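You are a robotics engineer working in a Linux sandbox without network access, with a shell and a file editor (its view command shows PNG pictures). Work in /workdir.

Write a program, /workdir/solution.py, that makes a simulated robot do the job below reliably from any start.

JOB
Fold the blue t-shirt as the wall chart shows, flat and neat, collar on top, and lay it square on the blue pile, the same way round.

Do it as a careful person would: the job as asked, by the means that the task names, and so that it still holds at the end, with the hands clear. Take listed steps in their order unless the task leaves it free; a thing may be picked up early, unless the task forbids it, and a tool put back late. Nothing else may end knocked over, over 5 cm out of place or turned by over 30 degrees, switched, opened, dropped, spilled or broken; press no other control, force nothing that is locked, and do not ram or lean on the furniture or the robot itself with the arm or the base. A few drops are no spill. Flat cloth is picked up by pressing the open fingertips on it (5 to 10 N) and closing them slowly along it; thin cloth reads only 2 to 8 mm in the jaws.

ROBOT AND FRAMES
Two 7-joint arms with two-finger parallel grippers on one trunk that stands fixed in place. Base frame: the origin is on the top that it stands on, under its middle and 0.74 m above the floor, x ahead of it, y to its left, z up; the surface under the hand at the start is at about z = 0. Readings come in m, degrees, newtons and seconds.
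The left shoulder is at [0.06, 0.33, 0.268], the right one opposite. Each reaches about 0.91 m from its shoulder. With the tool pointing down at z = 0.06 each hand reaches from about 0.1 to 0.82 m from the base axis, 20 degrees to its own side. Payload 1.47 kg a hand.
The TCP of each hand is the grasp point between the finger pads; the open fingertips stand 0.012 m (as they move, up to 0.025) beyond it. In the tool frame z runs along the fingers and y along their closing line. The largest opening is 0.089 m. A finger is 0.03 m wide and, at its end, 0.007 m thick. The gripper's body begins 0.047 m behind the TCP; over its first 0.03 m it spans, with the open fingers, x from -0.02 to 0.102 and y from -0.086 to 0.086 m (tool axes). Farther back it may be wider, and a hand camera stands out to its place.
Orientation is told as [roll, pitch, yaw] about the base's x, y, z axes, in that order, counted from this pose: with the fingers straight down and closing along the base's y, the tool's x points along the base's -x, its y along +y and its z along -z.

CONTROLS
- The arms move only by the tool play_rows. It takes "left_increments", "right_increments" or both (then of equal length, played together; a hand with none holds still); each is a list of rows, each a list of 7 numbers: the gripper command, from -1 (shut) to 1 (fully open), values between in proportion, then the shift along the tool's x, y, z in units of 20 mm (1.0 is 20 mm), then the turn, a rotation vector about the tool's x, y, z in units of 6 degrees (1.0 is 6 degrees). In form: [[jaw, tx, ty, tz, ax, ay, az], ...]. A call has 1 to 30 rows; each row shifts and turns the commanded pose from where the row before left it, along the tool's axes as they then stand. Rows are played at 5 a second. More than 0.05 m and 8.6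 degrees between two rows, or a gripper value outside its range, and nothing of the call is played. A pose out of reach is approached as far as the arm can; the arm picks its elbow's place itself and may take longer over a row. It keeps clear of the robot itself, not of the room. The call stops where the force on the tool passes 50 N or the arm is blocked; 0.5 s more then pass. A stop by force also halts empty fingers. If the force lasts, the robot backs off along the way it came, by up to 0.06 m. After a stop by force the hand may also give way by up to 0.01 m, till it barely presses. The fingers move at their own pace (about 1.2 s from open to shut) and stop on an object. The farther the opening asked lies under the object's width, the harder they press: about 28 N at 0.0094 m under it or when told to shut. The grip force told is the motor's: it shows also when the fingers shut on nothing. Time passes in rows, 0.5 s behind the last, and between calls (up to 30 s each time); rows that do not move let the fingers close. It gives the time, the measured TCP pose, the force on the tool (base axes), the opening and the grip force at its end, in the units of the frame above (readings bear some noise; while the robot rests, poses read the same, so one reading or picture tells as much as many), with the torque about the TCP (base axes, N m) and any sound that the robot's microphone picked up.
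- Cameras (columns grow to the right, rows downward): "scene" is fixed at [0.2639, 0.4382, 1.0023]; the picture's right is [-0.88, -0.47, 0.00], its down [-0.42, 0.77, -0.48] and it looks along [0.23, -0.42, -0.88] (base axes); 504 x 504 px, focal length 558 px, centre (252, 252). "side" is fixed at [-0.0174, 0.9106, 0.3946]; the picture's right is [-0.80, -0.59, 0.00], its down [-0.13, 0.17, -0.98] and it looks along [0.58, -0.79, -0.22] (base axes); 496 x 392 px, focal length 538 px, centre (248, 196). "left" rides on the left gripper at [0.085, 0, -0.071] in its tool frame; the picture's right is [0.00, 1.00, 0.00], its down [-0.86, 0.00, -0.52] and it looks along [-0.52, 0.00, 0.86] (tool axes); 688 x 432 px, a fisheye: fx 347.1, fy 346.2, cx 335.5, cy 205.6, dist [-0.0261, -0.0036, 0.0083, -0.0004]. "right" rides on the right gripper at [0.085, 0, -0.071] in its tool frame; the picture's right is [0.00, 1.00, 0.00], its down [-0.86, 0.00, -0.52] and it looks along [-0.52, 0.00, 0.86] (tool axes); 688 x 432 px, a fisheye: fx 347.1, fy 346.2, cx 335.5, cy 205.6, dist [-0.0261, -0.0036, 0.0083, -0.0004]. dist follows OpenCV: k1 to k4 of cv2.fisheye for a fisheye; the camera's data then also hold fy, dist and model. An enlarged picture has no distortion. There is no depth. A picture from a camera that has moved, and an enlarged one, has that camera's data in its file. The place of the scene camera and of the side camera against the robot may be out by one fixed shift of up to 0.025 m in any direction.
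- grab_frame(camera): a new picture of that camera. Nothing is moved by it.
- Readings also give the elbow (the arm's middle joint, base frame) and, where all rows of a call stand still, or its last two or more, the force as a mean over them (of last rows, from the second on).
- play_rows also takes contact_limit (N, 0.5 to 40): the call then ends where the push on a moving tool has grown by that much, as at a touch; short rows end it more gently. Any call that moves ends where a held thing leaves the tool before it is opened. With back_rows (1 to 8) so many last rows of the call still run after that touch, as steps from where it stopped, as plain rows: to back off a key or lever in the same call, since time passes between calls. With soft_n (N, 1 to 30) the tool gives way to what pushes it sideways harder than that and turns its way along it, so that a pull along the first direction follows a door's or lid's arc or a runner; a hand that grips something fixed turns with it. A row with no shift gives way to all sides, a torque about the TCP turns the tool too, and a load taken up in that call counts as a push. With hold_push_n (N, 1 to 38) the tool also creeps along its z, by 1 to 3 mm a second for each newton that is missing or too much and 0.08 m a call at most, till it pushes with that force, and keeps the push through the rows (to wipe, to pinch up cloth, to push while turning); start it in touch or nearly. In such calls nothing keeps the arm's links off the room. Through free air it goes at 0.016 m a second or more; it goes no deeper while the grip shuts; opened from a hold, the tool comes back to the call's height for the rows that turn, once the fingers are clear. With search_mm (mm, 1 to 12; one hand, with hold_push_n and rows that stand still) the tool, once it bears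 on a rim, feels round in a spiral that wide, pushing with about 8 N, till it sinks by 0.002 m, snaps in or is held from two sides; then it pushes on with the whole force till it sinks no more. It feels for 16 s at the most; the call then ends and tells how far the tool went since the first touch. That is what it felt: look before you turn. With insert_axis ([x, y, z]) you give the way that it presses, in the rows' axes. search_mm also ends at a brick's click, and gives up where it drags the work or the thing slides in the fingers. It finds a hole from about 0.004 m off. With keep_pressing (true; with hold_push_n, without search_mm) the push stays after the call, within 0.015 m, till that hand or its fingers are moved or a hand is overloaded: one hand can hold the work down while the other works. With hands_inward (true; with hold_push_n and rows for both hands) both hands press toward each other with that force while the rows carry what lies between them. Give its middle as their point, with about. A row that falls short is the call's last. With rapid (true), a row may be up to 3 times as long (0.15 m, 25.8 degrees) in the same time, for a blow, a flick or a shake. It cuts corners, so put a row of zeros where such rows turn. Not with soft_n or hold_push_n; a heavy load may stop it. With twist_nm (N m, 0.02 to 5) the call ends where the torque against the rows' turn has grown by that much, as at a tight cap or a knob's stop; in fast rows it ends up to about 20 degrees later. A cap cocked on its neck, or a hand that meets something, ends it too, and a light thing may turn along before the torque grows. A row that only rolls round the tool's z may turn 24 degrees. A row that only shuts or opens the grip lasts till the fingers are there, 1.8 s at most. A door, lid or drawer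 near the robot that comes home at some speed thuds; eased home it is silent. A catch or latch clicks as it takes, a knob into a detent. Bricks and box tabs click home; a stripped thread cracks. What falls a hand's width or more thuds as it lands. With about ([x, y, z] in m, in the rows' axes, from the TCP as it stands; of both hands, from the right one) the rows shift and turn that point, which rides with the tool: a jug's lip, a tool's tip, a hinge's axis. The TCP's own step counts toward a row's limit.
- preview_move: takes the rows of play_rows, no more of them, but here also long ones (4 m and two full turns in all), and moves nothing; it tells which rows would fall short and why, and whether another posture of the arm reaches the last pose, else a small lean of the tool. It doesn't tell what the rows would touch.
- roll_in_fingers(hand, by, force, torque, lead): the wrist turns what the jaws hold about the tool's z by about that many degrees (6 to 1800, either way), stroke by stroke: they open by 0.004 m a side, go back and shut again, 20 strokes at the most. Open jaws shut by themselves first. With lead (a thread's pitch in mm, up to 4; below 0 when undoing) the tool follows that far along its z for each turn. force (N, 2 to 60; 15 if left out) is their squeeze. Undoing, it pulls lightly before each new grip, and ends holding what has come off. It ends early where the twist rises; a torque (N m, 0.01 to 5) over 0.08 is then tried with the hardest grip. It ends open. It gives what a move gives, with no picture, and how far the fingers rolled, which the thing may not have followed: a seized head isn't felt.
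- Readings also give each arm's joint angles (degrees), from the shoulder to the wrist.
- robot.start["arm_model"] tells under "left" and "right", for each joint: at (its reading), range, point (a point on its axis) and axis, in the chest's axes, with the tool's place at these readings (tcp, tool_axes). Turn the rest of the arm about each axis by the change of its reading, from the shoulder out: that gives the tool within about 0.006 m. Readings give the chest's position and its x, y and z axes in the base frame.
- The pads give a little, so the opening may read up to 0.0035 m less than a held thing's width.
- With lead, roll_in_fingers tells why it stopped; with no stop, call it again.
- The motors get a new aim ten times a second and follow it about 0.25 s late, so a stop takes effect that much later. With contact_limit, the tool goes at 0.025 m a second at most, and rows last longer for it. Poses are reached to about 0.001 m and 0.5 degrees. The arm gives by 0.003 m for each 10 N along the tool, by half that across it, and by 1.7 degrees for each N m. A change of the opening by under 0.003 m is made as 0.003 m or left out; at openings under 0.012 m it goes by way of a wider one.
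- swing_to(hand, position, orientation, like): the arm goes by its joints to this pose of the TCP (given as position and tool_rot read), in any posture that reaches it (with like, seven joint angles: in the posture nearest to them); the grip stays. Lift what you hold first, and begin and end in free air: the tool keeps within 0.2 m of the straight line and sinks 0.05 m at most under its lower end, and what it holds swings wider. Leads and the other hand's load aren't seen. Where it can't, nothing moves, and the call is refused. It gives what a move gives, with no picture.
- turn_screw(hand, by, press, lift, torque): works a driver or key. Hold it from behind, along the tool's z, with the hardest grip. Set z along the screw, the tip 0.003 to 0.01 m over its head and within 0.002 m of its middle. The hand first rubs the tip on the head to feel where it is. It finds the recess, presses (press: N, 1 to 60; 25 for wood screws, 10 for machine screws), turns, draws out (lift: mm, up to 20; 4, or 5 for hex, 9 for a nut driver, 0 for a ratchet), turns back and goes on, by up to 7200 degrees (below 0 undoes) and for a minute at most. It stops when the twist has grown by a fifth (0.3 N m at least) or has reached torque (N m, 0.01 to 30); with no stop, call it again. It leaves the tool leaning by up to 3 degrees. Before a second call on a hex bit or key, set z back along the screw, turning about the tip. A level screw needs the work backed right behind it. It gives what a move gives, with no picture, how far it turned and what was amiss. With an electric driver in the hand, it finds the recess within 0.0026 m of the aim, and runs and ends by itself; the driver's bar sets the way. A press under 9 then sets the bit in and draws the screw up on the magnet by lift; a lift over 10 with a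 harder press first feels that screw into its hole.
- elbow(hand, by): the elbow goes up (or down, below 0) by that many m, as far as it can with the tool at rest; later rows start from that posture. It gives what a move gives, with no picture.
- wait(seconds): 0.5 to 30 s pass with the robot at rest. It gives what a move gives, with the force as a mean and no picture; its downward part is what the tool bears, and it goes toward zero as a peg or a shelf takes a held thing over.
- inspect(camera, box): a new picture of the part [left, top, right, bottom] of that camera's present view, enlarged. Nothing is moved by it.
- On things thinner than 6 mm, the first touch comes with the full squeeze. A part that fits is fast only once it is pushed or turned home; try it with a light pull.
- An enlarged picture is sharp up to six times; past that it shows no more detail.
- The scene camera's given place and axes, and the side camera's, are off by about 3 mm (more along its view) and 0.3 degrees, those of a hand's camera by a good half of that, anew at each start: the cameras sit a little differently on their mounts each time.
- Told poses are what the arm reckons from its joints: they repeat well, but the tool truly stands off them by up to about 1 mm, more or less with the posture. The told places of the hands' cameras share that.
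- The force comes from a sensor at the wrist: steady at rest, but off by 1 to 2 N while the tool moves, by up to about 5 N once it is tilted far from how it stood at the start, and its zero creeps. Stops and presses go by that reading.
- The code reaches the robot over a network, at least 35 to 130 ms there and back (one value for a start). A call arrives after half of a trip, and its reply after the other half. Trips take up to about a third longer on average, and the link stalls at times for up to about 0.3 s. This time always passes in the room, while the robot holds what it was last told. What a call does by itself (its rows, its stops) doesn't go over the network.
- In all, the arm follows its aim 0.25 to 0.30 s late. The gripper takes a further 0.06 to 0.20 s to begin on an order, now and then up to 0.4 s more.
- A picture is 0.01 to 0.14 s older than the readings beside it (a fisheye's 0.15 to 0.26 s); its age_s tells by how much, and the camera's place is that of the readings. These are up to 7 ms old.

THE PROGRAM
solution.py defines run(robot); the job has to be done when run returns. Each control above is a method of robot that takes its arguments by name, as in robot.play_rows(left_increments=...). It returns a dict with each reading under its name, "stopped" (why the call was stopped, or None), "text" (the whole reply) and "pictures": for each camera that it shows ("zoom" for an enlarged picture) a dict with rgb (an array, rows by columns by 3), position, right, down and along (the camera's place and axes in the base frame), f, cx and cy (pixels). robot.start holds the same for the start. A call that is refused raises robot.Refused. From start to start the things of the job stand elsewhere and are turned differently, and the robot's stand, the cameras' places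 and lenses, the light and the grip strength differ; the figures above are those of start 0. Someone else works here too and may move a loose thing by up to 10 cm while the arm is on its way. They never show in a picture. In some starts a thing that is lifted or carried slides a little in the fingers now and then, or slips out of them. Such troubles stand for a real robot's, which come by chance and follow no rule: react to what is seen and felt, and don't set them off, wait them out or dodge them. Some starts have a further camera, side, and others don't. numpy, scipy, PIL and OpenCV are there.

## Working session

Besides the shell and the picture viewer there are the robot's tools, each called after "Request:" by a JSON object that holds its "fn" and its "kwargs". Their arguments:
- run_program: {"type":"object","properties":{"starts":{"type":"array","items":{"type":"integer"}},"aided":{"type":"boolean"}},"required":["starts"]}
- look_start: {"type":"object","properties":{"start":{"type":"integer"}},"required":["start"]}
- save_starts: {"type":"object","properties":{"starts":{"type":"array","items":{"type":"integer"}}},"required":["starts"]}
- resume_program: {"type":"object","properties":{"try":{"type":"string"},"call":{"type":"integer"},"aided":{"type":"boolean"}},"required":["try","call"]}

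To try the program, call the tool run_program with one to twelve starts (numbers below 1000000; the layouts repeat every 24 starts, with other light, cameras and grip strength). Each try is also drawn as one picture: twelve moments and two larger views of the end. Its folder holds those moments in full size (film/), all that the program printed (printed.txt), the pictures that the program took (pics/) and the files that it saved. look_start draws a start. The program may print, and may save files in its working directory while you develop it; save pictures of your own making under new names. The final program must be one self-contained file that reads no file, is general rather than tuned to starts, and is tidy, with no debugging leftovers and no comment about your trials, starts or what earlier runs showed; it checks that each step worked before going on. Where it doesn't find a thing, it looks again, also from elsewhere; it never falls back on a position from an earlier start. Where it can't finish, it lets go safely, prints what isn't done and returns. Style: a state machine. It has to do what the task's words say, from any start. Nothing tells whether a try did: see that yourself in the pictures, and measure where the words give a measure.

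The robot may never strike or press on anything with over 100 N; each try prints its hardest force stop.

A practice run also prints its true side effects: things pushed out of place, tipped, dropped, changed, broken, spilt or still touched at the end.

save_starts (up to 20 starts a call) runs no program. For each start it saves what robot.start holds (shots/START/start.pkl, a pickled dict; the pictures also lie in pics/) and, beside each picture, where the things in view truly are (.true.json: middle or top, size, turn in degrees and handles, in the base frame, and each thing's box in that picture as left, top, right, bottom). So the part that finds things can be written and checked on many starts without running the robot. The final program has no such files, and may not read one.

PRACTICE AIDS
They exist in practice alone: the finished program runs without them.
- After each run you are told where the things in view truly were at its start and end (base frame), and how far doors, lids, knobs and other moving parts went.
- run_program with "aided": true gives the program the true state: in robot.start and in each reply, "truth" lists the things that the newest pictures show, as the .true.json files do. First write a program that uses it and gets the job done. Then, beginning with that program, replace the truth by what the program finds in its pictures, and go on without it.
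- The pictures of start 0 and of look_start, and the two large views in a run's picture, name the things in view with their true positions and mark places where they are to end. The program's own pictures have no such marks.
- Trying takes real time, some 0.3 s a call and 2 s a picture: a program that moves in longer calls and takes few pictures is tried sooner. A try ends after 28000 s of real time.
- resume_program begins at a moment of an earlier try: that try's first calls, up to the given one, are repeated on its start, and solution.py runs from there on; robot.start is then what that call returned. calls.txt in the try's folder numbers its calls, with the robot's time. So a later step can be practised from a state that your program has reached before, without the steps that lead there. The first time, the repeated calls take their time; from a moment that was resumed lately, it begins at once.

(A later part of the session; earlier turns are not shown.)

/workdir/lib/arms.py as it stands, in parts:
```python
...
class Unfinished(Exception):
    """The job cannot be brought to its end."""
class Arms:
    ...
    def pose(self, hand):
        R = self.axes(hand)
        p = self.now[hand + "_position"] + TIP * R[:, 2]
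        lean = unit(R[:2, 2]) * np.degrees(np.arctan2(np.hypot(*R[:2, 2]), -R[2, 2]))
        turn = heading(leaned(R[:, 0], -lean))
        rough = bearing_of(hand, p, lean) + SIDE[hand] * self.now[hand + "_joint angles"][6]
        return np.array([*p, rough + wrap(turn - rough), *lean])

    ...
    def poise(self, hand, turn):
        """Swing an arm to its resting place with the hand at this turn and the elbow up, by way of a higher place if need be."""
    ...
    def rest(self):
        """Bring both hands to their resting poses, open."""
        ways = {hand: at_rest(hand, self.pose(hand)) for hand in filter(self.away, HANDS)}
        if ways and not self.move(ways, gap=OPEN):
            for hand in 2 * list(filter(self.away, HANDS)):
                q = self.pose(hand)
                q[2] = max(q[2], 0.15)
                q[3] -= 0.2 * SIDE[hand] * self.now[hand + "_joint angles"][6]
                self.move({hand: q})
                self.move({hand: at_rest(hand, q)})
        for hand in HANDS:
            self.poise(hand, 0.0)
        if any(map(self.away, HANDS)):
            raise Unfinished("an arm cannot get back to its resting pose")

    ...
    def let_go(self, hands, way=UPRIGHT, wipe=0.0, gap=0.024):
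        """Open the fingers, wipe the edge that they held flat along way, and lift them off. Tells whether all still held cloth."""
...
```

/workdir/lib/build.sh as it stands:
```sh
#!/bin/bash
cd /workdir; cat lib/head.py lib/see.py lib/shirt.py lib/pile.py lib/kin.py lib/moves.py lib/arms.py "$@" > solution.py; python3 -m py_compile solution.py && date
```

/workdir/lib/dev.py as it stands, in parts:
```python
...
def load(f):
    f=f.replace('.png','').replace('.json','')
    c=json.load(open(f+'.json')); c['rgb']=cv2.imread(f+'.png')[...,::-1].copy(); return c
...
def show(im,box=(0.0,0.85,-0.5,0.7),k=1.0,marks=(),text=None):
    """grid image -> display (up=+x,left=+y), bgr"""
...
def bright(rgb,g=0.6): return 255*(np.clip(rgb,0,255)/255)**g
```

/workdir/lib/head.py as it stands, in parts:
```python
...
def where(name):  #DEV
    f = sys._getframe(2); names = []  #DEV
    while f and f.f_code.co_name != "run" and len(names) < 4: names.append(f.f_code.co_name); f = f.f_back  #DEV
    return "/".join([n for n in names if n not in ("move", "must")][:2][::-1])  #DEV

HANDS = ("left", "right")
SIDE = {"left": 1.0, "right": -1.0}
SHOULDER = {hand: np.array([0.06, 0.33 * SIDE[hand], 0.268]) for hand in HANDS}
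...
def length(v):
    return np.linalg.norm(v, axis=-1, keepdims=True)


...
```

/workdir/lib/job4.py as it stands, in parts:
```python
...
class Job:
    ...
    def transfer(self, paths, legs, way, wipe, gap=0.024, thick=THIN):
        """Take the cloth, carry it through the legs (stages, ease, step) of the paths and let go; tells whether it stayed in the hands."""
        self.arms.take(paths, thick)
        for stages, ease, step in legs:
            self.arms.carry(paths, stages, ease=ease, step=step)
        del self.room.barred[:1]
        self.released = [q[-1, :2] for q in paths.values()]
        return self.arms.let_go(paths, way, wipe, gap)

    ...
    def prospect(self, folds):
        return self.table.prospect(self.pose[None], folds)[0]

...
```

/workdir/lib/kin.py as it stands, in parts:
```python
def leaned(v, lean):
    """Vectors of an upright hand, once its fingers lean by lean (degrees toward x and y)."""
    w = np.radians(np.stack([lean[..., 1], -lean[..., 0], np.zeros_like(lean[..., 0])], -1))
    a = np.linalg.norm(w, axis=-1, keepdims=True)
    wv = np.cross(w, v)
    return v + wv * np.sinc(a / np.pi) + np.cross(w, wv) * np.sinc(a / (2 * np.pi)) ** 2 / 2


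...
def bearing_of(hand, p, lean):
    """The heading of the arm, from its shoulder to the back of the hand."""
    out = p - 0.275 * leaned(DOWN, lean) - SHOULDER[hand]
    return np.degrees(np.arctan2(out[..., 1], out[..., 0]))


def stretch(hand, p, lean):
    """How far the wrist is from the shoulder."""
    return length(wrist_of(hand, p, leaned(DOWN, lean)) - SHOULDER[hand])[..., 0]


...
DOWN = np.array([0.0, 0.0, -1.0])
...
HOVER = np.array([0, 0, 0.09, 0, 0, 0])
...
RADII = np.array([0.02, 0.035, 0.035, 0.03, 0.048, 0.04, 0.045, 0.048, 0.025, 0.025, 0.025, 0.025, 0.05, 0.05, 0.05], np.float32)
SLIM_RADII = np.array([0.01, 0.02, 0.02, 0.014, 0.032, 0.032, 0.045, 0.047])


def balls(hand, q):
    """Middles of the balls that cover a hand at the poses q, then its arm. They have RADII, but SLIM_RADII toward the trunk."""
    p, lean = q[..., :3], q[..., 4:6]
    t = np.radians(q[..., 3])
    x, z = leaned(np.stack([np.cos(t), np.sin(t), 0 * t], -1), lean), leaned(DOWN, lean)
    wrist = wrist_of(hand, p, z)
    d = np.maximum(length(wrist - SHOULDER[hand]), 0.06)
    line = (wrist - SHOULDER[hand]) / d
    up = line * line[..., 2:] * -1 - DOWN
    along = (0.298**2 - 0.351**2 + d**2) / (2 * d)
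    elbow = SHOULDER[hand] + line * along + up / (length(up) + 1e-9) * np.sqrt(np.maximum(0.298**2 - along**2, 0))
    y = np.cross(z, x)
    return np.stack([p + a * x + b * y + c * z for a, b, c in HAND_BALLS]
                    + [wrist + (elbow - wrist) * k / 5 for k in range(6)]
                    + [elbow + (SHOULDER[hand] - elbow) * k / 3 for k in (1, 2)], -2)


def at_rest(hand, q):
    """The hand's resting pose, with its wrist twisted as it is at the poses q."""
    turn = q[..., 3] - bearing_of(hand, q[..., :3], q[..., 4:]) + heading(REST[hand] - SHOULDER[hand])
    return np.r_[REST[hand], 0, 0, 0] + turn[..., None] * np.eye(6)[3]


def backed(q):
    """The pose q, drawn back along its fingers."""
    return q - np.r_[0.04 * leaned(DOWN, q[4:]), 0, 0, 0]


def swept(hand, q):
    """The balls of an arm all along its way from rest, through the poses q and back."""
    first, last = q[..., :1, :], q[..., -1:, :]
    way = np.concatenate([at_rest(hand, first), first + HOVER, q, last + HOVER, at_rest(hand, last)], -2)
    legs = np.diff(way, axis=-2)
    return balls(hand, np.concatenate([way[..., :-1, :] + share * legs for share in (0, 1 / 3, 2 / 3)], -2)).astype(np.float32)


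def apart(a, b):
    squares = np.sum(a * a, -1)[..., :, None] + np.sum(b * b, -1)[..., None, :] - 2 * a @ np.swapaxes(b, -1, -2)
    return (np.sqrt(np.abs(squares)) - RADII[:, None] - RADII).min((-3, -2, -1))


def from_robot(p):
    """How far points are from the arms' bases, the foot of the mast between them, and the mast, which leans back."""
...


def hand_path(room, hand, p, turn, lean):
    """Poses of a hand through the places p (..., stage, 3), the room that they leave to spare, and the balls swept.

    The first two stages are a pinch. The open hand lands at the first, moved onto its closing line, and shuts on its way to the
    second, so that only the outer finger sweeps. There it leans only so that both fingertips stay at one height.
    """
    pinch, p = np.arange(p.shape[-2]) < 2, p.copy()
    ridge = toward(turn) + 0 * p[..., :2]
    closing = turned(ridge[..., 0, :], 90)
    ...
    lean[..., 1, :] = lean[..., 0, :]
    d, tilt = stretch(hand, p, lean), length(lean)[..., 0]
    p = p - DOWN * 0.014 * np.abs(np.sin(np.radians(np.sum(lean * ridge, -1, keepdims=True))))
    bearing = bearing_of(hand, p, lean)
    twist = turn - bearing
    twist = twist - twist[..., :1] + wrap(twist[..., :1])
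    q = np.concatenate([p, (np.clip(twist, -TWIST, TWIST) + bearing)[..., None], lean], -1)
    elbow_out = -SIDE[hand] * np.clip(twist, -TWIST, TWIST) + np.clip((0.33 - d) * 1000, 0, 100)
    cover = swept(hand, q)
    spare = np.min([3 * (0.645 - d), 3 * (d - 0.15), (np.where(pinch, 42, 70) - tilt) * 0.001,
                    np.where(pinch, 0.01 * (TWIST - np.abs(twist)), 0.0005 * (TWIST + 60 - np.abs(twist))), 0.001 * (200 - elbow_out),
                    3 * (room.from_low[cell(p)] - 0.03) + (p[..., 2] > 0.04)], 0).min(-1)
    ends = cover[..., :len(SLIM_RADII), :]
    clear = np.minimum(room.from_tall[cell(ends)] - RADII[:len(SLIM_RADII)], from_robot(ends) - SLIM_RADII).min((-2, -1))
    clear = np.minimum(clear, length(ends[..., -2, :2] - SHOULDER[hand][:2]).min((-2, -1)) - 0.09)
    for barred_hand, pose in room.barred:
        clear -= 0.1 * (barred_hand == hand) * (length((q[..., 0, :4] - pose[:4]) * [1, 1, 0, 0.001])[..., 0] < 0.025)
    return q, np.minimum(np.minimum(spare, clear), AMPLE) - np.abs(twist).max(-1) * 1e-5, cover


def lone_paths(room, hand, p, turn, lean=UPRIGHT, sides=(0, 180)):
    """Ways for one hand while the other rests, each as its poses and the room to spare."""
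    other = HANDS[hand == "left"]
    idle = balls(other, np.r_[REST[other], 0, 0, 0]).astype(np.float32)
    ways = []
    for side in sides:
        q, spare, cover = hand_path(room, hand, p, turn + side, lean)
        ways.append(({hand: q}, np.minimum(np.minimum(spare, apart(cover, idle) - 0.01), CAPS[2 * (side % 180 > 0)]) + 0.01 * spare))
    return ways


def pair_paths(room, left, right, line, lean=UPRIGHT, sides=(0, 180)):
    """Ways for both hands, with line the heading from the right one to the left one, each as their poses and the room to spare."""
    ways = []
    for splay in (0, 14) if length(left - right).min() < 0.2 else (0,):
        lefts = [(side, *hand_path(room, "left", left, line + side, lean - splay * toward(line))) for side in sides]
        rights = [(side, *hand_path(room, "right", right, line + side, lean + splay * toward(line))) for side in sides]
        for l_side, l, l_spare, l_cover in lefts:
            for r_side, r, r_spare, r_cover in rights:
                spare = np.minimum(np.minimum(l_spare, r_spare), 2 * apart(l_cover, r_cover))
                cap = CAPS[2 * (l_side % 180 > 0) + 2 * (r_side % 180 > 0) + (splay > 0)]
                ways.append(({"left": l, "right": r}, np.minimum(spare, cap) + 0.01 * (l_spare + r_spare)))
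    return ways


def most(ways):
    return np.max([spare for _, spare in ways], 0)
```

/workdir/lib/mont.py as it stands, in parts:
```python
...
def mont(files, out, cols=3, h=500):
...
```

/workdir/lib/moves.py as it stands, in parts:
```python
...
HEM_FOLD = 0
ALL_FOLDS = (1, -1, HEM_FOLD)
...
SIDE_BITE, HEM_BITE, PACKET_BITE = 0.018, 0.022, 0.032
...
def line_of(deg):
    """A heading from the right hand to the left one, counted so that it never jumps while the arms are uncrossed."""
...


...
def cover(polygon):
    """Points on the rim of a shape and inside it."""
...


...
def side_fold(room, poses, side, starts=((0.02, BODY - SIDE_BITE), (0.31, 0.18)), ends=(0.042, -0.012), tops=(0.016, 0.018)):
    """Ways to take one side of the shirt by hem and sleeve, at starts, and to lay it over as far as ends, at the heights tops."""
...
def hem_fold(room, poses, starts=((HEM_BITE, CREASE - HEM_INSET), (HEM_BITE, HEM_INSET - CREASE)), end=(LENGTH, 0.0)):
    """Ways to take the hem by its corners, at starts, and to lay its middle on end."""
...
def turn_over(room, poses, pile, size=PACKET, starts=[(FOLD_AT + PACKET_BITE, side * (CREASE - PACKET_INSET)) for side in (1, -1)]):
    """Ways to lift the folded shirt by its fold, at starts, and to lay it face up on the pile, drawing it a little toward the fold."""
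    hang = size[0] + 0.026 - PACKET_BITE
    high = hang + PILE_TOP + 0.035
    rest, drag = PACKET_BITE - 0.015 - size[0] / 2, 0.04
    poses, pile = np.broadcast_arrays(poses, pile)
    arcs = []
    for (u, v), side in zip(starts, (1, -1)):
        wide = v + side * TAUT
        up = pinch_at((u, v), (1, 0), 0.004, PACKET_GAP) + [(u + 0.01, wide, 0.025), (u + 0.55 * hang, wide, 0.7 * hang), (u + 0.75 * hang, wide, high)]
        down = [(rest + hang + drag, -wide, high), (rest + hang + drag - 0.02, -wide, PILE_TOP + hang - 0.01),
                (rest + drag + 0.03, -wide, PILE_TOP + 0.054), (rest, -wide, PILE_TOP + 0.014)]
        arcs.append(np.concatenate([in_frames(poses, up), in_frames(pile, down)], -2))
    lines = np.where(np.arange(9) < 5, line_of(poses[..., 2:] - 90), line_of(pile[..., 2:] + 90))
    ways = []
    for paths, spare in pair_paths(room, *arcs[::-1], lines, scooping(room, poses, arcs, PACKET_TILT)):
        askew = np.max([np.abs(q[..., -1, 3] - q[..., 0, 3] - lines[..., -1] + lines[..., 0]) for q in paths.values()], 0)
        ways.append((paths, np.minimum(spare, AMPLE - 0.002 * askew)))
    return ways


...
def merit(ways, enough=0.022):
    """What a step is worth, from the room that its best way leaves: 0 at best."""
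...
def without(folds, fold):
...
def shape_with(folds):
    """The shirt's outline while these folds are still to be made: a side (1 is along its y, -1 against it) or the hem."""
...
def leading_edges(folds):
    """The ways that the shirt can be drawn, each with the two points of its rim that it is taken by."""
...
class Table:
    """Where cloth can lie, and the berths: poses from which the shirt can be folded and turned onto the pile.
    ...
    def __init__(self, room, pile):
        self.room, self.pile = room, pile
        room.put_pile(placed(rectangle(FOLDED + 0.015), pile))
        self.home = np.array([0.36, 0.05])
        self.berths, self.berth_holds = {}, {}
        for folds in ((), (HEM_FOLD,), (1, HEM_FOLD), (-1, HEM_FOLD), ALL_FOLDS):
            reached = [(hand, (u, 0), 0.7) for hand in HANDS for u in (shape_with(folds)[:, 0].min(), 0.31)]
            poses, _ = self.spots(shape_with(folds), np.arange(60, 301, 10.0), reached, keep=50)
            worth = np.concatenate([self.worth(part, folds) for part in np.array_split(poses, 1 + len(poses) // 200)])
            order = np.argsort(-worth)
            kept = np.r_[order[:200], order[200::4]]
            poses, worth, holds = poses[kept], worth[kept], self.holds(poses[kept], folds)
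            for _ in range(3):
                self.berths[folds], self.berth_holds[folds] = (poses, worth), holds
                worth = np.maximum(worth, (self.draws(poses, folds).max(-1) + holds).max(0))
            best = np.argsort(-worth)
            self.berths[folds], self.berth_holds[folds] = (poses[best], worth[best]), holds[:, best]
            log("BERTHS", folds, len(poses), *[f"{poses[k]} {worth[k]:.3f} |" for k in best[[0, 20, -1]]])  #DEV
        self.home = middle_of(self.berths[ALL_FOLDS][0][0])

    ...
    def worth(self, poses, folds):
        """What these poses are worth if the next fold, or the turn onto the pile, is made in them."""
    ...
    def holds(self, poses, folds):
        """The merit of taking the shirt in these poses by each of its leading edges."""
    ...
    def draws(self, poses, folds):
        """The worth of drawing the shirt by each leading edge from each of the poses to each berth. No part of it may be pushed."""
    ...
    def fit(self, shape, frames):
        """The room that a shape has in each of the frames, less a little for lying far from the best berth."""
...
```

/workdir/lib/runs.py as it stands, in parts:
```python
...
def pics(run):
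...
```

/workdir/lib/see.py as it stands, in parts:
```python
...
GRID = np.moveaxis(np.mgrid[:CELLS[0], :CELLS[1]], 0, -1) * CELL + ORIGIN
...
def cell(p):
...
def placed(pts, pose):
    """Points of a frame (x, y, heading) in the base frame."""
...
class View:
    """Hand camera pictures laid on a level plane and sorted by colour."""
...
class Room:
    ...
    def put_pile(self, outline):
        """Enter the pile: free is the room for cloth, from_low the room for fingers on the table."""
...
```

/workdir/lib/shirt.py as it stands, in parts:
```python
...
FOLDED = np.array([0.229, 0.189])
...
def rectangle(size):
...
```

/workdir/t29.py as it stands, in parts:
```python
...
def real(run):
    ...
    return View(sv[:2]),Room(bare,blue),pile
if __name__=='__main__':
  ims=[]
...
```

```bash
cd /workdir; export OMP_NUM_THREADS=1; mkdir -p old/020; cp lib/{head,see,shirt,pile,kin,moves,arms,job4}.py old/020/; python3 - <<'E'
import re
def sub(f,a,b,n=1):
    s=open(f).read(); assert s.count(a)>=1,(f,a); open(f,'w').write(s.replace(a,b) if n==0 else s.replace(a,b,n))
K='lib/kin.py'
sub(K,'SLIM_RADII = np.array([0.01, 0.02, 0.02, 0.014, 0.032, 0.032, 0.045, 0.047])\n',
 'SLIM_RADII = np.array([0.01, 0.02, 0.02, 0.014, 0.032, 0.032, 0.045, 0.047])\nSTOUT_RADII = np.array([0.02, 0.045, 0.045, 0.03, 0.048, 0.048, 0.055, 0.055, 0.05, 0.05, 0.06, 0.075, 0.095, 0.06, 0.06])\nBACK, ELBOW = 6, 12\nUNCROSSED = (-24.0, 224.0)\n')
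sub(K,'''then its arm. They have RADII, but SLIM_RADII toward the trunk."""''','''then its arm.

    They have RADII toward the other arm, SLIM_RADII toward the trunk and STOUT_RADII toward the room.
    """''')
sub(K,'''    return q - np.r_[0.04 * leaned(DOWN, q[4:]), 0, 0, 0]''','''    return np.concatenate([q[..., :3] - 0.04 * leaned(DOWN, q[..., 4:]), q[..., 3:]], -1)''')
sub(K,'''    first, last = q[..., :1, :], q[..., -1:, :]
    way = np.concatenate([at_rest(hand, first), first + HOVER, q, last + HOVER, at_rest(hand, last)], -2)''','''    first, last = q[..., :1, :], q[..., -1:, :]
    way = np.concatenate([at_rest(hand, first), first + HOVER, q, backed(last) + HOVER / 2, at_rest(hand, last)], -2)''')
sub(K,'''def hand_path(''','''def clearance(room, hand, cover):
    """The room that the balls of an arm leave to the tall things and to the trunk, for each pose."""
    return np.min([(room.from_tall[cell(cover)] - STOUT_RADII).min(-1), (from_robot(cover[..., :len(SLIM_RADII), :]) - SLIM_RADII).min(-1),
                   length(cover[..., BACK, :2] - SHOULDER[hand][:2])[..., 0] - 0.09], 0)


def hand_path(''')
sub(K,'''    cover = swept(hand, q)
    spare =''','''    cover = swept(hand, q)
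    elbow_room = room.from_tall[cell(cover[..., 2:2 + p.shape[-2], ELBOW, :])] - STOUT_RADII[ELBOW]
    spare =''')
sub(K,'''0.001 * (200 - elbow_out),
                    3 * (room.from_low''','''np.minimum(elbow_room, 0.2) - 0.001 * elbow_out,
                    3 * (room.from_low''')
sub(K,'''    ends = cover[..., :len(SLIM_RADII), :]
    clear = np.minimum(room.from_tall[cell(ends)] - RADII[:len(SLIM_RADII)], from_robot(ends) - SLIM_RADII).min((-2, -1))
    clear = np.minimum(clear, length(ends[..., -2, :2] - SHOULDER[hand][:2]).min((-2, -1)) - 0.09)
''','''    clear = clearance(room, hand, cover).min(-1)
''')
sub(K,'''    ways = []
    for splay in''','''    ways, across = [], (left - right)[..., :2]
    lines = line_of(np.degrees(np.arctan2(across[..., 1], across[..., 0])))
    uncrossed = 0.003 * np.minimum(lines - UNCROSSED[0], UNCROSSED[1] - lines).min(-1)
    for splay in''')
sub(K,'''spare = np.minimum(np.minimum(l_spare, r_spare), 2 * apart(l_cover, r_cover))''','''spare = np.minimum(np.minimum(l_spare, r_spare), np.minimum(2 * apart(l_cover, r_cover), uncrossed))''')
M='lib/moves.py'
s=open(M).read(); m=re.search(r'def line_of.*?\n\n\n',s,re.S); open(M,'w').write(s.replace(m[0],''))
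sub(K,'def lone_paths(',m[0]+'def lone_paths(')
sub(M,'rest, drag = PACKET_BITE - 0.015 - size[0] / 2, 0.04','rest, drag = -0.083, 0.04')
A='lib/arms.py'
sub(A,'''        for hand in HANDS:
            self.poise(hand, 0.0)
        if any(map(self.away, HANDS)):
            raise Unfinished("an arm cannot get back to its resting pose")''','''        for _ in range(3):
            for hand in HANDS:
                self.poise(hand, 0.0)
            if not any(map(self.away, HANDS)):
                return
        raise Unfinished("an arm cannot get back to its resting pose")''')
J='lib/job4.py'
sub(J,'''        return self.arms.let_go(paths, way, wipe, gap)''','''        while wipe > 0 and not room_to_leave(self.room, {hand: q[-1] + [*way * wipe, 0, 0, 0, 0] for hand, q in paths.items()}):
            wipe = max(wipe - 0.007, 0)
        return self.arms.let_go(paths, way, wipe, gap)''')
sub(K,'def most(ways):','''def room_to_leave(room, poses):
    """Whether the hands are clear at these poses and when drawn back from them."""
    covers = {hand: balls(hand, np.array([q, backed(q)])) for hand, q in poses.items()}
    return all(clearance(room, hand, cover).min() > 0 for hand, cover in covers.items()) and (len(covers) < 2 or apart(*covers.values()) > 0)


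def most(ways):''')
E
cat > t26.py <<'E'
from t29 import *
from t12 import setup as setup0
REAL={n%24:f'020_start{n}' for n in (72,73,74,75,78,80,81,83,85,88,91,94)}; REAL.update({4:'018_start52',5:'018_start53',7:'018_start55',12:'018_start60',14:'018_start62'})
def setup(n): return real(REAL[n]) if n in REAL else setup0(n)
def route(T,pose,folds):
    out=[]; pose=np.array(pose,float)
    for _ in range(14):
        P=pose[None]; w=T.worth(P,folds)[0]; D=T.draws(P,folds)[:,0]+T.holds(P,folds)
        if D.max()>w+1e-6:
            i,j=np.unravel_index(D.argmax(),D.shape); pose=T.berths[folds][0][j]; out.append(f"draw{leading_edges(folds)[i][0]}->{pose.round(2).tolist()} fit {T.fit(shape_with(folds),pose):.3f}"); continue
        if not folds: out.append(f"turn {most(turn_over(T.room,P,T.pile))[0]:.3f}"); break
        o=[(merit(w_)[0]+T.prospect(P,without(folds,f))[0],f,most(w_)[0]) for f in without(folds,HEM_FOLD) or folds for w_ in [side_fold(T.room,P,f) if f else hem_fold(T.room,P)]]
        _,f,sp=max(o); out.append(f"fold{f} {sp:.3f}"); folds=without(folds,f)
    return ' | '.join(out)
if __name__=='__main__':
  for n in map(int,[a for a in sys.argv[1:] if a!='v']):
    L,room,pile=setup(n); t=time.time(); T=Table(room,pile); print('==',n,round(time.time()-t),'s pile',pile)
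    if 'v' in sys.argv:
        for folds,(B,W) in T.berths.items():
            print(folds,' '.join(f"[{B[k][0]:.2f},{B[k][1]:.2f},{B[k][2]:.0f}]{W[k]:.3f}" for h in np.unique(B[:,2]) for k in [np.argmax(B[:,2]==h)] if W[k]>-.3).replace('0.','.'))
    B,W=T.berths[ALL_FOLDS]; print(B[0],W[[0,10,40]],'fit',T.fit(shape_with(ALL_FOLDS),B[0]).round(3),route(T,B[0],ALL_FOLDS),flush=True)
E
(python3 t26.py v 1 16 8 > /tmp/a.txt &  python3 t26.py v 11 2 > /tmp/b.txt; python3 t26.py 0 19 4 >> /tmp/b.txt; wait); cat /tmp/a.txt /tmp/b.txt; grep -h "BERTHS (1, -1" runs/020_start{73,88,80,83,74,72,91}/log.txt
```

```text
== 1 22 s pile [ 0.492 -0.092 69.657]
() [.26,-.19,90]-.106 [.32,-.15,100]-.105 [.40,-.19,110]-.100 [.38,-.21,120]-.096 [.60,-.11,130]-.073 [.46,-.27,140]-.070 [.50,-.25,150]-.067 [.60,.01,160]-.064 [.58,.03,170]-.041 [.56,.05,180]-.038 [.56,.07,190]-.035 [.54,.03,200]-.012 [.50,.09,210]-.008 [.50,.21,220]-.007 [.48,.27,230]-.007 [.42,.25,240]-.007 [.38,.27,250]-.007 [.30,.27,260]-.007 [.22,.33,270]-.037 [.14,.35,280]-.062 [.18,.47,300]-.044
(0,) [.20,-.15,60]-.141 [.20,-.17,70]-.133 [.20,-.11,80]-.128 [.24,-.15,90]-.112 [.28,-.09,100]-.129 [.26,-.13,110]-.153 [.42,.07,120]-.156 [.46,.09,130]-.156 [.50,.17,140]-.164 [.46,.25,190]-.058 [.58,.15,200]-.057 [.42,.25,210]-.035 [.52,.21,220]-.035 [.36,.15,230]-.026 [.38,.19,240]-.009 [.36,.19,250]-.009 [.30,.19,260]-.017 [.24,.09,270]-.030 [.18,.17,280]-.037 [.16,.13,290]-.054 [.16,-.05,300]-.059
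(1, 0) [.22,-.15,60]-.153 [.22,-.19,70]-.137 [.28,-.07,80]-.155 [.30,-.29,90]-.162 [.34,-.35,100]-.166 [.38,-.37,110]-.184 [.38,-.35,120]-.207 [.48,.11,130]-.222 [.46,.25,190]-.107 [.46,.27,200]-.077 [.46,.31,210]-.068 [.46,.29,220]-.050 [.36,.21,230]-.053 [.32,.25,240]-.038 [.26,.27,250]-.035 [.20,.25,260]-.037 [.16,.25,270]-.046 [.18,.01,280]-.069 [.14,-.07,290]-.073 [.14,.27,300]-.114
(-1, 0) [.16,-.01,60]-.149 [.16,-.07,70]-.145 [.16,-.13,80]-.129 [.16,-.21,90]-.129 [.22,-.29,100]-.152 [.28,-.31,110]-.155 [.28,-.37,120]-.230 [.34,-.37,130]-.224 [.38,-.03,140]-.248 [.54,.15,190]-.164 [.60,.13,200]-.106 [.48,.27,210]-.100 [.54,.21,220]-.058 [.40,.23,230]-.049 [.42,.23,240]-.031 [.38,.19,250]-.066 [.30,.11,260]-.056 [.26,.11,270]-.069 [.18,.31,280]-.108 [.22,-.07,290]-.098 [.18,-.03,300]-.126
(1, -1, 0) [.18,-.07,60]-.207 [.18,-.09,70]-.204 [.16,-.19,80]-.220 [.18,-.11,90]-.247 [.28,-.07,100]-.254 [.30,-.35,110]-.244 [.40,.01,120]-.228 [.44,.07,130]-.272 [.48,.25,190]-.234 [.58,.17,200]-.203 [.44,.25,210]-.135 [.46,.29,220]-.091 [.36,.35,230]-.116 [.40,.31,240]-.294 [.38,.37,250]-.298 [.24,.11,260]-.168 [.16,.29,270]-.157 [.14,.31,280]-.202 [.14,.33,290]-.192 [.14,.29,300]-.192
[  0.46   0.29 220.  ] [-0.091 -0.117 -0.177] fit 0.008 fold1 0.004 | draw(0, 1)->[0.48, 0.27, 230.0] fit 0.017 | draw(1, 0)->[0.42, 0.23, 240.0] fit 0.009 | fold-1 0.013 | draw(0, -1)->[0.36, 0.19, 240.0] fit 0.017 | fold0 0.022 | turn 0.010
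== 16 22 s pile [ 0.488 -0.084 18.145]
() [.06,-.13,60]-.101 [.08,-.23,70]-.084 [.20,-.17,80]-.074 [.26,-.17,90]-.067 [.28,-.21,100]-.063 [.48,-.21,110]-.050 [.38,-.23,120]-.041 [.62,-.09,130]-.034 [.68,-.03,140]-.032 [.50,-.29,150]-.011 [.60,.01,160]-.008 [.62,.07,170]-.002 [.64,.13,180]-.002 [.60,.17,190]-.002 [.58,.19,200]-.003 [.54,.23,210]-.008 [.46,.13,220]-.009 [.42,.13,230]-.009 [.36,.21,240]-.009 [.30,.23,250]-.011 [.24,.21,260]-.035 [.18,.35,270]-.097 [.24,.49,290]-.049 [.20,.49,300]-.072
(0,) [.18,-.09,60]-.093 [.18,-.13,70]-.089 [.20,-.17,80]-.074 [.24,-.15,90]-.076 [.26,-.13,100]-.095 [.36,.03,110]-.102 [.42,.05,120]-.121 [.48,.09,130]-.121 [.52,.11,140]-.126 [.42,-.33,150]-.117 [.52,.13,160]-.179 [.54,.19,180]-.147 [.46,.23,190]-.107 [.48,.25,200]-.073 [.58,.19,210]-.055 [.52,.23,220]-.052 [.44,.27,230]-.048 [.36,.19,240]-.031 [.30,.19,250]-.021 [.22,.21,260]-.039 [.24,.13,270]-.043 [.18,.17,280]-.042 [.18,.01,290]-.052 [.16,.03,300]-.063
(1, 0) [.16,-.23,60]-.167 [.18,-.27,70]-.133 [.24,-.25,80]-.144 [.28,-.23,90]-.157 [.30,-.39,100]-.147 [.36,-.37,110]-.142 [.38,-.35,120]-.155 [.48,.11,130]-.188 [.48,.13,140]-.189 [.52,.17,150]-.192 [.50,.19,160]-.217 [.52,.21,170]-.248 [.50,.23,180]-.193 [.48,.27,190]-.126 [.46,.27,200]-.113 [.44,.23,210]-.092 [.42,.23,220]-.115 [.36,.23,230]-.109 [.30,.23,240]-.077 [.26,.21,250]-.078 [.20,.17,260]-.059 [.18,.11,270]-.092 [.16,.01,280]-.123 [.14,-.07,290]-.101 [.22,.35,300]-.107
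(-1, 0) [.14,-.03,60]-.111 [.12,-.15,70]-.096 [.14,-.15,80]-.089 [.16,-.19,90]-.092 [.20,-.25,100]-.106 [.28,-.31,110]-.119 [.28,-.43,120]-.141 [.36,-.39,130]-.205 [.38,-.37,140]-.244 [.56,.13,190]-.199 [.44,.21,200]-.150 [.42,.25,210]-.122 [.44,.17,220]-.098 [.42,.21,230]-.079 [.40,.21,240]-.091 [.32,.13,250]-.123 [.32,.17,260]-.107 [.26,.13,270]-.094 [.22,.15,280]-.095 [.22,-.07,290]-.122 [.18,-.01,300]-.117
(1, -1, 0) [.14,-.11,60]-.261 [.16,-.17,70]-.226 [.18,-.17,80]-.233 [.18,-.19,90]-.272 [.30,-.05,100]-.219 [.36,-.01,110]-.212 [.40,.03,120]-.221 [.36,-.35,130]-.297 [.44,.23,190]-.261 [.42,.21,200]-.241 [.44,.23,210]-.175 [.42,.23,220]-.168 [.38,.23,230]-.197 [.34,.17,240]-.226 [.28,.13,250]-.216 [.22,.11,260]-.224 [.16,.31,280]-.228 [.10,.27,290]-.227 [.16,-.09,300]-.197
[  0.42   0.23 220.  ] [-0.168 -0.205 -0.221] fit -0.012 fold1 0.018 | draw(0, 1)->[0.42, 0.21, 230.0] fit 0.002 | fold-1 0.009 | draw(1, 0)->[0.3, 0.19, 250.0] fit 0.014 | fold0 0.007 | turn 0.006
== 8 21 s pile [ 0.234  0.02  24.278]
() [.62,.01,130]-.108 [.58,.09,140]-.034 [.64,.11,150]-.031 [.74,.11,160]-.019 [.74,.21,170]-.004 [.72,.29,180]-.004 [.72,.35,190]-.011 [.64,.41,200]-.011 [.58,.47,210]-.015 [.52,.49,220]-.039 [.72,.21,230]-.013 [.66,.25,240]-.010 [.62,.25,250]-.010 [.56,.27,260]-.012 [.54,.29,270]-.036 [.52,.31,280]-.040 [.46,.31,290]-.042 [.40,.29,300]-.045
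(0,) [.48,-.11,60]-.151 [.52,-.13,70]-.129 [.42,-.19,80]-.113 [.50,-.25,90]-.095 [.50,-.03,100]-.089 [.60,-.07,110]-.084 [.54,-.07,120]-.067 [.54,.09,130]-.039 [.56,.09,140]-.051 [.58,.13,150]-.044 [.60,.19,160]-.035 [.60,.23,170]-.029 [.56,.23,180]-.057 [.50,.25,190]-.051 [.48,.29,200]-.054 [.72,.03,210]-.122 [.66,.13,230]-.184 [.68,.15,240]-.100 [.50,.19,250]-.057 [.48,.29,260]-.054 [.50,.27,270]-.037 [.50,.23,280]-.054 [.46,.19,290]-.057 [.32,.33,300]-.066
(1, 0) [.48,-.19,60]-.185 [.52,-.15,70]-.151 [.56,-.11,80]-.104 [.62,-.13,90]-.093 [.60,-.09,100]-.088 [.62,-.03,110]-.083 [.64,.03,120]-.063 [.58,.13,130]-.056 [.56,.19,140]-.054 [.58,.23,150]-.056 [.56,.29,160]-.072 [.54,.31,170]-.124 [.54,.15,240]-.181 [.60,.23,250]-.162 [.50,.25,260]-.108 [.46,.27,270]-.092 [.40,.29,280]-.099 [.34,.33,290]-.103 [.30,.37,300]-.152
(-1, 0) [.42,-.19,60]-.217 [.36,-.15,70]-.128 [.40,-.17,80]-.124 [.54,-.07,90]-.118 [.50,-.03,100]-.096 [.50,-.01,110]-.091 [.50,.05,120]-.110 [.48,.09,130]-.115 [.64,.11,140]-.154 [.52,.13,150]-.170 [.68,.09,240]-.189 [.68,.15,250]-.133 [.64,.19,260]-.108 [.60,.23,270]-.065 [.56,.27,280]-.057 [.52,.29,290]-.077 [.44,.33,300]-.085
(1, -1, 0) [.14,-.21,60]-.178 [.34,.11,70]-.240 [.50,-.19,80]-.204 [.50,-.11,90]-.162 [.58,-.07,100]-.129 [.58,.03,110]-.125 [.58,.09,120]-.130 [.54,.17,130]-.133 [.62,.19,140]-.141 [.52,.23,150]-.159 [.52,.29,160]-.208 [.62,.13,250]-.252 [.58,.17,260]-.211 [.56,.21,270]-.203 [.50,.23,280]-.191 [.46,.27,290]-.223 [.42,.31,300]-.225
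[  0.58   0.03 110.  ] [-0.125 -0.138 -0.152] fit 0.022 fold1 0.026 | draw(0, 1)->[0.52, -0.07, 110.0] fit 0.020 | fold-1 0.005 | draw(-1, 0)->[0.58, -0.09, 120.0] fit 0.024 | draw(1, 0)->[0.6, 0.19, 160.0] fit 0.021 | fold0 0.016 | draw(-1, 0)->[0.7, 0.23, 170.0] fit 0.026 | turn 0.017
== 11 16 s pile [ 0.286 -0.261 -8.042]
() [.54,.31,220]-.039 [.54,.39,230]-.011 [.48,.33,240]-.040 [.44,.37,250]-.043 [.38,.37,260]-.044 [.32,.33,270]-.048
(0,) 
(1, 0) 
(-1, 0) 
(1, -1, 0) 
[  0.36   0.33 260.  ] [-0.5   -0.5   -0.501] fit 0.03 fold1 -0.051 | fold-1 -0.036 | fold0 -0.067 | draw(-1, 0)->[0.54, 0.39, 230.0] fit 0.030 | turn 0.004
== 2 23 s pile [ 0.54  -0.127 33.252]
() [.14,-.21,60]-.100 [.28,-.19,70]-.079 [.22,-.21,80]-.074 [.28,-.21,90]-.071 [.30,-.25,100]-.068 [.46,-.27,110]-.047 [.40,-.27,120]-.042 [.46,-.23,130]-.039 [.50,-.29,140]-.036 [.52,-.27,150]-.012 [.62,.01,160]-.010 [.64,.01,170]-.010 [.64,.05,180]-.010 [.62,.13,190]-.010 [.62,.15,200]-.010 [.60,.17,210]-.010 [.54,.23,220]-.033 [.46,.29,230]-.036 [.44,.23,240]-.039 [.32,.39,250]-.042 [.32,.27,260]-.066 [.24,.31,270]-.071 [.28,.41,280]-.075 [.26,.41,290]-.078 [.18,.37,300]-.100
(0,) [.24,-.11,60]-.100 [.14,-.21,70]-.091 [.26,-.17,80]-.076 [.28,-.17,90]-.077 [.30,-.19,100]-.074 [.34,-.27,110]-.070 [.34,-.25,120]-.053 [.38,-.07,130]-.050 [.46,.01,140]-.050 [.54,.09,150]-.069 [.44,-.01,160]-.072 [.56,.11,170]-.127 [.50,.13,180]-.066 [.50,.09,190]-.044 [.50,.15,200]-.060 [.48,.09,210]-.042 [.48,.11,220]-.039 [.44,.13,230]-.040 [.40,.15,240]-.042 [.36,.17,250]-.044 [.26,.19,260]-.062 [.18,.21,270]-.065 [.20,.17,280]-.072 [.20,.01,290]-.078 [.28,.35,300]-.091
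(1, 0) [.26,-.13,60]-.110 [.26,-.17,70]-.092 [.22,-.15,80]-.110 [.28,-.29,90]-.120 [.34,-.05,100]-.134 [.36,-.35,110]-.083 [.40,-.33,120]-.094 [.46,-.05,130]-.109 [.46,.03,140]-.113 [.52,.09,150]-.116 [.50,.11,160]-.139 [.52,.15,170]-.104 [.50,.17,180]-.073 [.50,.19,190]-.069 [.46,.21,200]-.071 [.44,.19,210]-.067 [.44,.17,220]-.049 [.38,.17,230]-.058 [.32,.23,240]-.060 [.28,.15,250]-.068 [.22,.27,260]-.065 [.16,.25,270]-.072 [.18,.27,280]-.082 [.14,.27,290]-.093 [.22,.31,300]-.107
(-1, 0) [.18,-.09,60]-.105 [.14,-.21,70]-.091 [.20,-.19,80]-.090 [.20,-.17,90]-.092 [.24,-.31,100]-.089 [.28,-.37,110]-.089 [.30,-.13,120]-.075 [.38,-.07,130]-.057 [.38,-.03,140]-.075 [.50,.05,150]-.106 [.50,.11,160]-.155 [.48,.13,170]-.213 [.50,.13,180]-.107 [.50,.09,190]-.055 [.48,.17,200]-.064 [.48,.09,210]-.049 [.48,.11,220]-.041 [.46,.15,230]-.044 [.44,.19,240]-.061 [.38,.11,250]-.065 [.32,.17,260]-.074 [.30,.09,270]-.092 [.26,.35,280]-.103 [.22,.05,290]-.130 [.18,.31,300]-.128
(1, -1, 0) [.18,-.13,60]-.111 [.20,-.13,70]-.110 [.20,-.17,80]-.112 [.24,-.25,90]-.138 [.28,-.31,100]-.142 [.34,-.39,110]-.147 [.30,-.33,120]-.176 [.40,-.07,130]-.186 [.44,-.05,140]-.180 [.40,.03,150]-.230 [.46,.09,160]-.293 [.48,.15,170]-.250 [.48,.17,180]-.159 [.48,.21,190]-.117 [.48,.19,200]-.087 [.46,.19,210]-.088 [.46,.27,220]-.069 [.42,.17,230]-.106 [.36,.13,240]-.129 [.32,.09,250]-.119 [.28,.09,260]-.158 [.22,.27,270]-.181 [.20,.29,280]-.136 [.30,.33,290]-.146 [.20,.31,300]-.126
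[  0.46   0.27 220.  ] [-0.069 -0.087 -0.117] fit 0.018 fold1 0.009 | draw(0, 1)->[0.48, 0.11, 220.0] fit 0.008 | fold-1 0.025 | fold0 0.020 | draw(-1, 0)->[0.58, 0.17, 210.0] fit 0.029 | turn 0.005
== 0 29 s pile [  0.415  -0.089 -31.454]
[  0.58   0.25 180.  ] [-0.031 -0.047 -0.053] fit 0.02 fold1 0.039 | draw(0, 1)->[0.56, 0.21, 190.0] fit 0.024 | fold-1 0.008 | fold0 0.022 | turn 0.024
== 19 22 s pile [ 0.253 -0.095  6.269]
[  0.64   0.15 160.  ] [-0.501 -0.501 -0.502] fit 0.03 fold1 -0.019 | fold-1 -0.331 | fold0 -0.002 | turn -0.026
== 4 26 s pile [ 0.265 -0.104  3.742]
[  0.6    0.25 180.  ] [-0.026 -0.03  -0.045] fit 0.03 fold1 0.029 | draw(0, 1)->[0.52, 0.13, 180.0] fit 0.015 | fold-1 0.023 | fold0 0.017 | turn 0.019
BERTHS (1, -1, 0) 440 [  0.46   0.29 220.  ] -0.075 | [  0.44   0.23 220.  ] -0.112 | [  0.64  -0.17 160.  ] -0.623 |
BERTHS (1, -1, 0) 461 [ 0.18 -0.17 80.  ] -0.153 | [  0.38   0.23 230.  ] -0.182 | [  0.74  -0.13 160.  ] -0.632 |
BERTHS (1, -1, 0) 436 [  0.58   0.03 110.  ] -0.108 | [  0.56  -0.01 110.  ] -0.137 | [  0.66   0.23 210.  ] -0.791 |
BERTHS (1, -1, 0) 434 [  0.32  -0.09 100.  ] -0.097 | [ 0.26 -0.11 80.  ] -0.108 | [  0.4   -0.09 130.  ] -0.583 |
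BERTHS (1, -1, 0) 446 [  0.46   0.27 220.  ] -0.060 | [  0.44   0.31 220.  ] -0.075 | [  0.54   0.11 190.  ] -0.598 |
BERTHS (1, -1, 0) 463 [  0.58   0.25 180.  ] -0.031 | [  0.56   0.27 170.  ] -0.048 | [  0.24   0.35 260.  ] -0.619 |
BERTHS (1, -1, 0) 416 [  0.64   0.15 160.  ] -0.030 | [  0.52   0.15 160.  ] -0.047 | [  0.54   0.31 220.  ] -0.604 |
```

```bash
cd /workdir; export OMP_NUM_THREADS=1; cat > t35.py <<'E'
from t26 import *
def explain(room,paths):
    cov={h:swept(h,q) for h,q in paths.items()}
    for h,q in paths.items():
        c=cov[h]; n=len(c)//3
        w=room.from_tall[cell(c)]-STOUT_RADII; r=from_robot(c[:,:8])-SLIM_RADII; b=length(c[:,BACK,:2]-SHOULDER[h][:2])[:,0]-.09
        f=lambda a:(round(float(a.min()),3),'leg',int(np.unravel_index(a.argmin(),a.shape)[0]%n-2),'ball',int(np.unravel_index(a.argmin(),a.shape)[-1]))
        d=stretch(h,q[:,:3],q[:,4:]); tw=q[:,3]-bearing_of(h,q[:,:3],q[:,4:]); eo=-SIDE[h]*tw+np.clip((.33-d)*1000,0,100)
        er=room.from_tall[cell(c[2:2+len(q),ELBOW])]-STOUT_RADII[ELBOW]
        print(' ',h,'wall',f(w),'robot',f(r),'back',f(b),'d',d.min().round(3),d.max().round(3),'tw',tw.min().round(),tw.max().round(),'elb',(np.minimum(er,.2)-.001*eo).min().round(3),'tilt',length(q[:,4:]).max().round(),'end',q[-1].round(2))
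    if len(cov)==2:
        a,b=cov.values(); D=np.linalg.norm(a[:,:,None]-b[:,None],axis=-1)-RADII[:,None]-RADII; k=np.unravel_index(D.argmin(),D.shape); print('  apart',D.min().round(3),'leg',k[0]%n-2,'balls',k[1:])
if __name__=='__main__':
  for n,pose in ((19,[.62,.145,180.9]),(11,[.54,.35,220]),(11,[.54,-.03,170])):
    L,room,pile=setup(n); room.put_pile(placed(rectangle(FOLDED+.015),pile))
    W=sorted(turn_over(room,np.array(pose),pile),key=lambda w:-w[1])
    for p,s in W[:2]: print(n,s.round(3)); explain(room,p)
E
python3 t35.py; grep -E "^(TURN|   way)" runs/020_start91/log.txt
```

```text
19 -0.018
  left wall (-0.016, 'leg', 9, 'ball', 12) robot (0.049, 'leg', 8, 'ball', 2) back (0.124, 'leg', 3, 'ball', 5) d 0.203 0.5 tw 110.0 155.0 elb 0.015 tilt 11.0 end [ 0.16 -0.04  0.06 80.57  0.    0.  ]
  right wall (0.21, 'leg', 5, 'ball', 3) robot (0.047, 'leg', 8, 'ball', 7) back (0.156, 'leg', 9, 'ball', 23) d 0.189 0.47 tw -155.0 -111.0 elb 0.226 tilt 10.0 end [  0.18  -0.17   0.06 -83.73  -6.04  -8.32]
  apart 0.006 leg 9 balls (np.int64(6), np.int64(6))
19 -0.026
  left wall (-0.024, 'leg', 9, 'ball', 12) robot (0.043, 'leg', 8, 'ball', 2) back (0.138, 'leg', -2, 'ball', 0) d 0.218 0.449 tw 100.0 155.0 elb 0.03 tilt 24.0 end [  0.16  -0.04   0.06  82.51   1.53 -13.92]
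  right wall (0.201, 'leg', 5, 'ball', 6) robot (0.045, 'leg', 7, 'ball', 7) back (0.149, 'leg', 7, 'ball', 9) d 0.189 0.422 tw 23.0 78.0 elb 0.032 tilt 19.0 end [  0.18  -0.17   0.06  96.27 -18.5    0.95]
  apart -0.002 leg 8 balls (np.int64(1), np.int64(3))
11 0.001
  left wall (0.025, 'leg', 5, 'ball', 1) robot (0.044, 'leg', 2, 'ball', 7) back (0.138, 'leg', 3, 'ball', 5) d 0.197 0.615 tw 136.0 155.0 elb 0.114 tilt 10.0 end [ 0.21 -0.19  0.06 81.54 -0.    0.  ]
  right wall (0.002, 'leg', 4, 'ball', 12) robot (0.04, 'leg', 7, 'ball', 7) back (0.135, 'leg', 7, 'ball', 9) d 0.184 0.548 tw -112.0 -95.0 elb 0.037 tilt 29.0 end [  0.19  -0.31   0.06 -98.04 -26.85 -10.31]
  apart 0.009 leg 8 balls (np.int64(6), np.int64(7))
11 -0.025
  left wall (0.011, 'leg', 5, 'ball', 1) robot (0.033, 'leg', 1, 'ball', 7) back (0.138, 'leg', -2, 'ball', 0) d 0.162 0.615 tw 132.0 155.0 elb 0.138 tilt 18.0 end [  0.21  -0.19   0.06  81.96  -1.96 -13.86]
  right wall (-0.023, 'leg', 7, 'ball', 7) robot (0.038, 'leg', 7, 'ball', 7) back (0.135, 'leg', 7, 'ball', 9) d 0.182 0.535 tw -102.0 -81.0 elb 0.033 tilt 34.0 end [  0.19  -0.31   0.06 -98.04 -28.67  17.37]
  apart 0.049 leg 4 balls (np.int64(1), np.int64(4))
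11 -0.049
  left wall (0.011, 'leg', 5, 'ball', 1) robot (0.054, 'leg', 3, 'ball', 7) back (0.125, 'leg', 3, 'ball', 5) d 0.194 0.615 tw 113.0 152.0 elb 0.087 tilt 17.0 end [  0.21  -0.19   0.06  81.96  -1.96 -13.86]
  right wall (-0.047, 'leg', 4, 'ball', 12) robot (0.038, 'leg', 7, 'ball', 7) back (0.109, 'leg', 4, 'ball', 18) d 0.182 0.41 tw -155.0 -81.0 elb 0.028 tilt 34.0 end [  0.19  -0.31   0.06 -98.04 -28.67  17.37]
  apart 0.061 leg 4 balls (np.int64(4), np.int64(2))
11 -0.057
  left wall (0.025, 'leg', 5, 'ball', 1) robot (0.077, 'leg', 3, 'ball', 3) back (0.138, 'leg', -2, 'ball', 0) d 0.232 0.615 tw 122.0 155.0 elb 0.111 tilt 10.0 end [ 0.21 -0.19  0.06 81.54 -0.    0.  ]
  right wall (-0.055, 'leg', 4, 'ball', 12) robot (0.04, 'leg', 7, 'ball', 7) back (0.135, 'leg', 7, 'ball', 9) d 0.184 0.414 tw -155.0 -95.0 elb 0.037 tilt 29.0 end [  0.19  -0.31   0.06 -98.04 -26.85 -10.31]
  apart 0.009 leg 8 balls (np.int64(6), np.int64(7))
   way 0.029 (np.float64(0.029), [[90.0, -7.0, -0.0], [90.0, -25.0, -0.0]], [[-90.0, -7.0, 6.0], [-90.0, -25.0, -0.0]])
   way 0.012 (np.float64(0.012), [[-89.0, -10.0, -14.0], [-84.0, 2.0, -14.0]], [[-89.0, -10.0, 14.0], [-84.0, -22.0, -3.0]])
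TURN [  0.62    0.141 180.91 ] [ 0.25  -0.094  6.226]
```

```bash
cd /workdir; export OMP_NUM_THREADS=1; cat > t36.py <<'E'
from t26 import *
ims=[]
for n in (19,11,1,16,0,8,3,22,6):
    run=REAL[n]; P=pics(run); sv=[load(f) for c,f in P[:4]]; L,room,pile=real(run); R=View(sv[2:])
    im=bright(np.where(((GRID[...,1]>0)&L.seen|~R.seen)[...,None],L.rgb,R.rgb)); im[room.from_tall<0]*=[1,.5,.5]; im[room.from_loose<0]*=[.6,1,.6]
    ims.append(show(im,box=(0,.858,-.55,.748),k=.7,text=str(n)))
mont(ims,'v/a.png',3,ims[0].shape[0])
E
python3 t36.py
```

```text
(no output)
```

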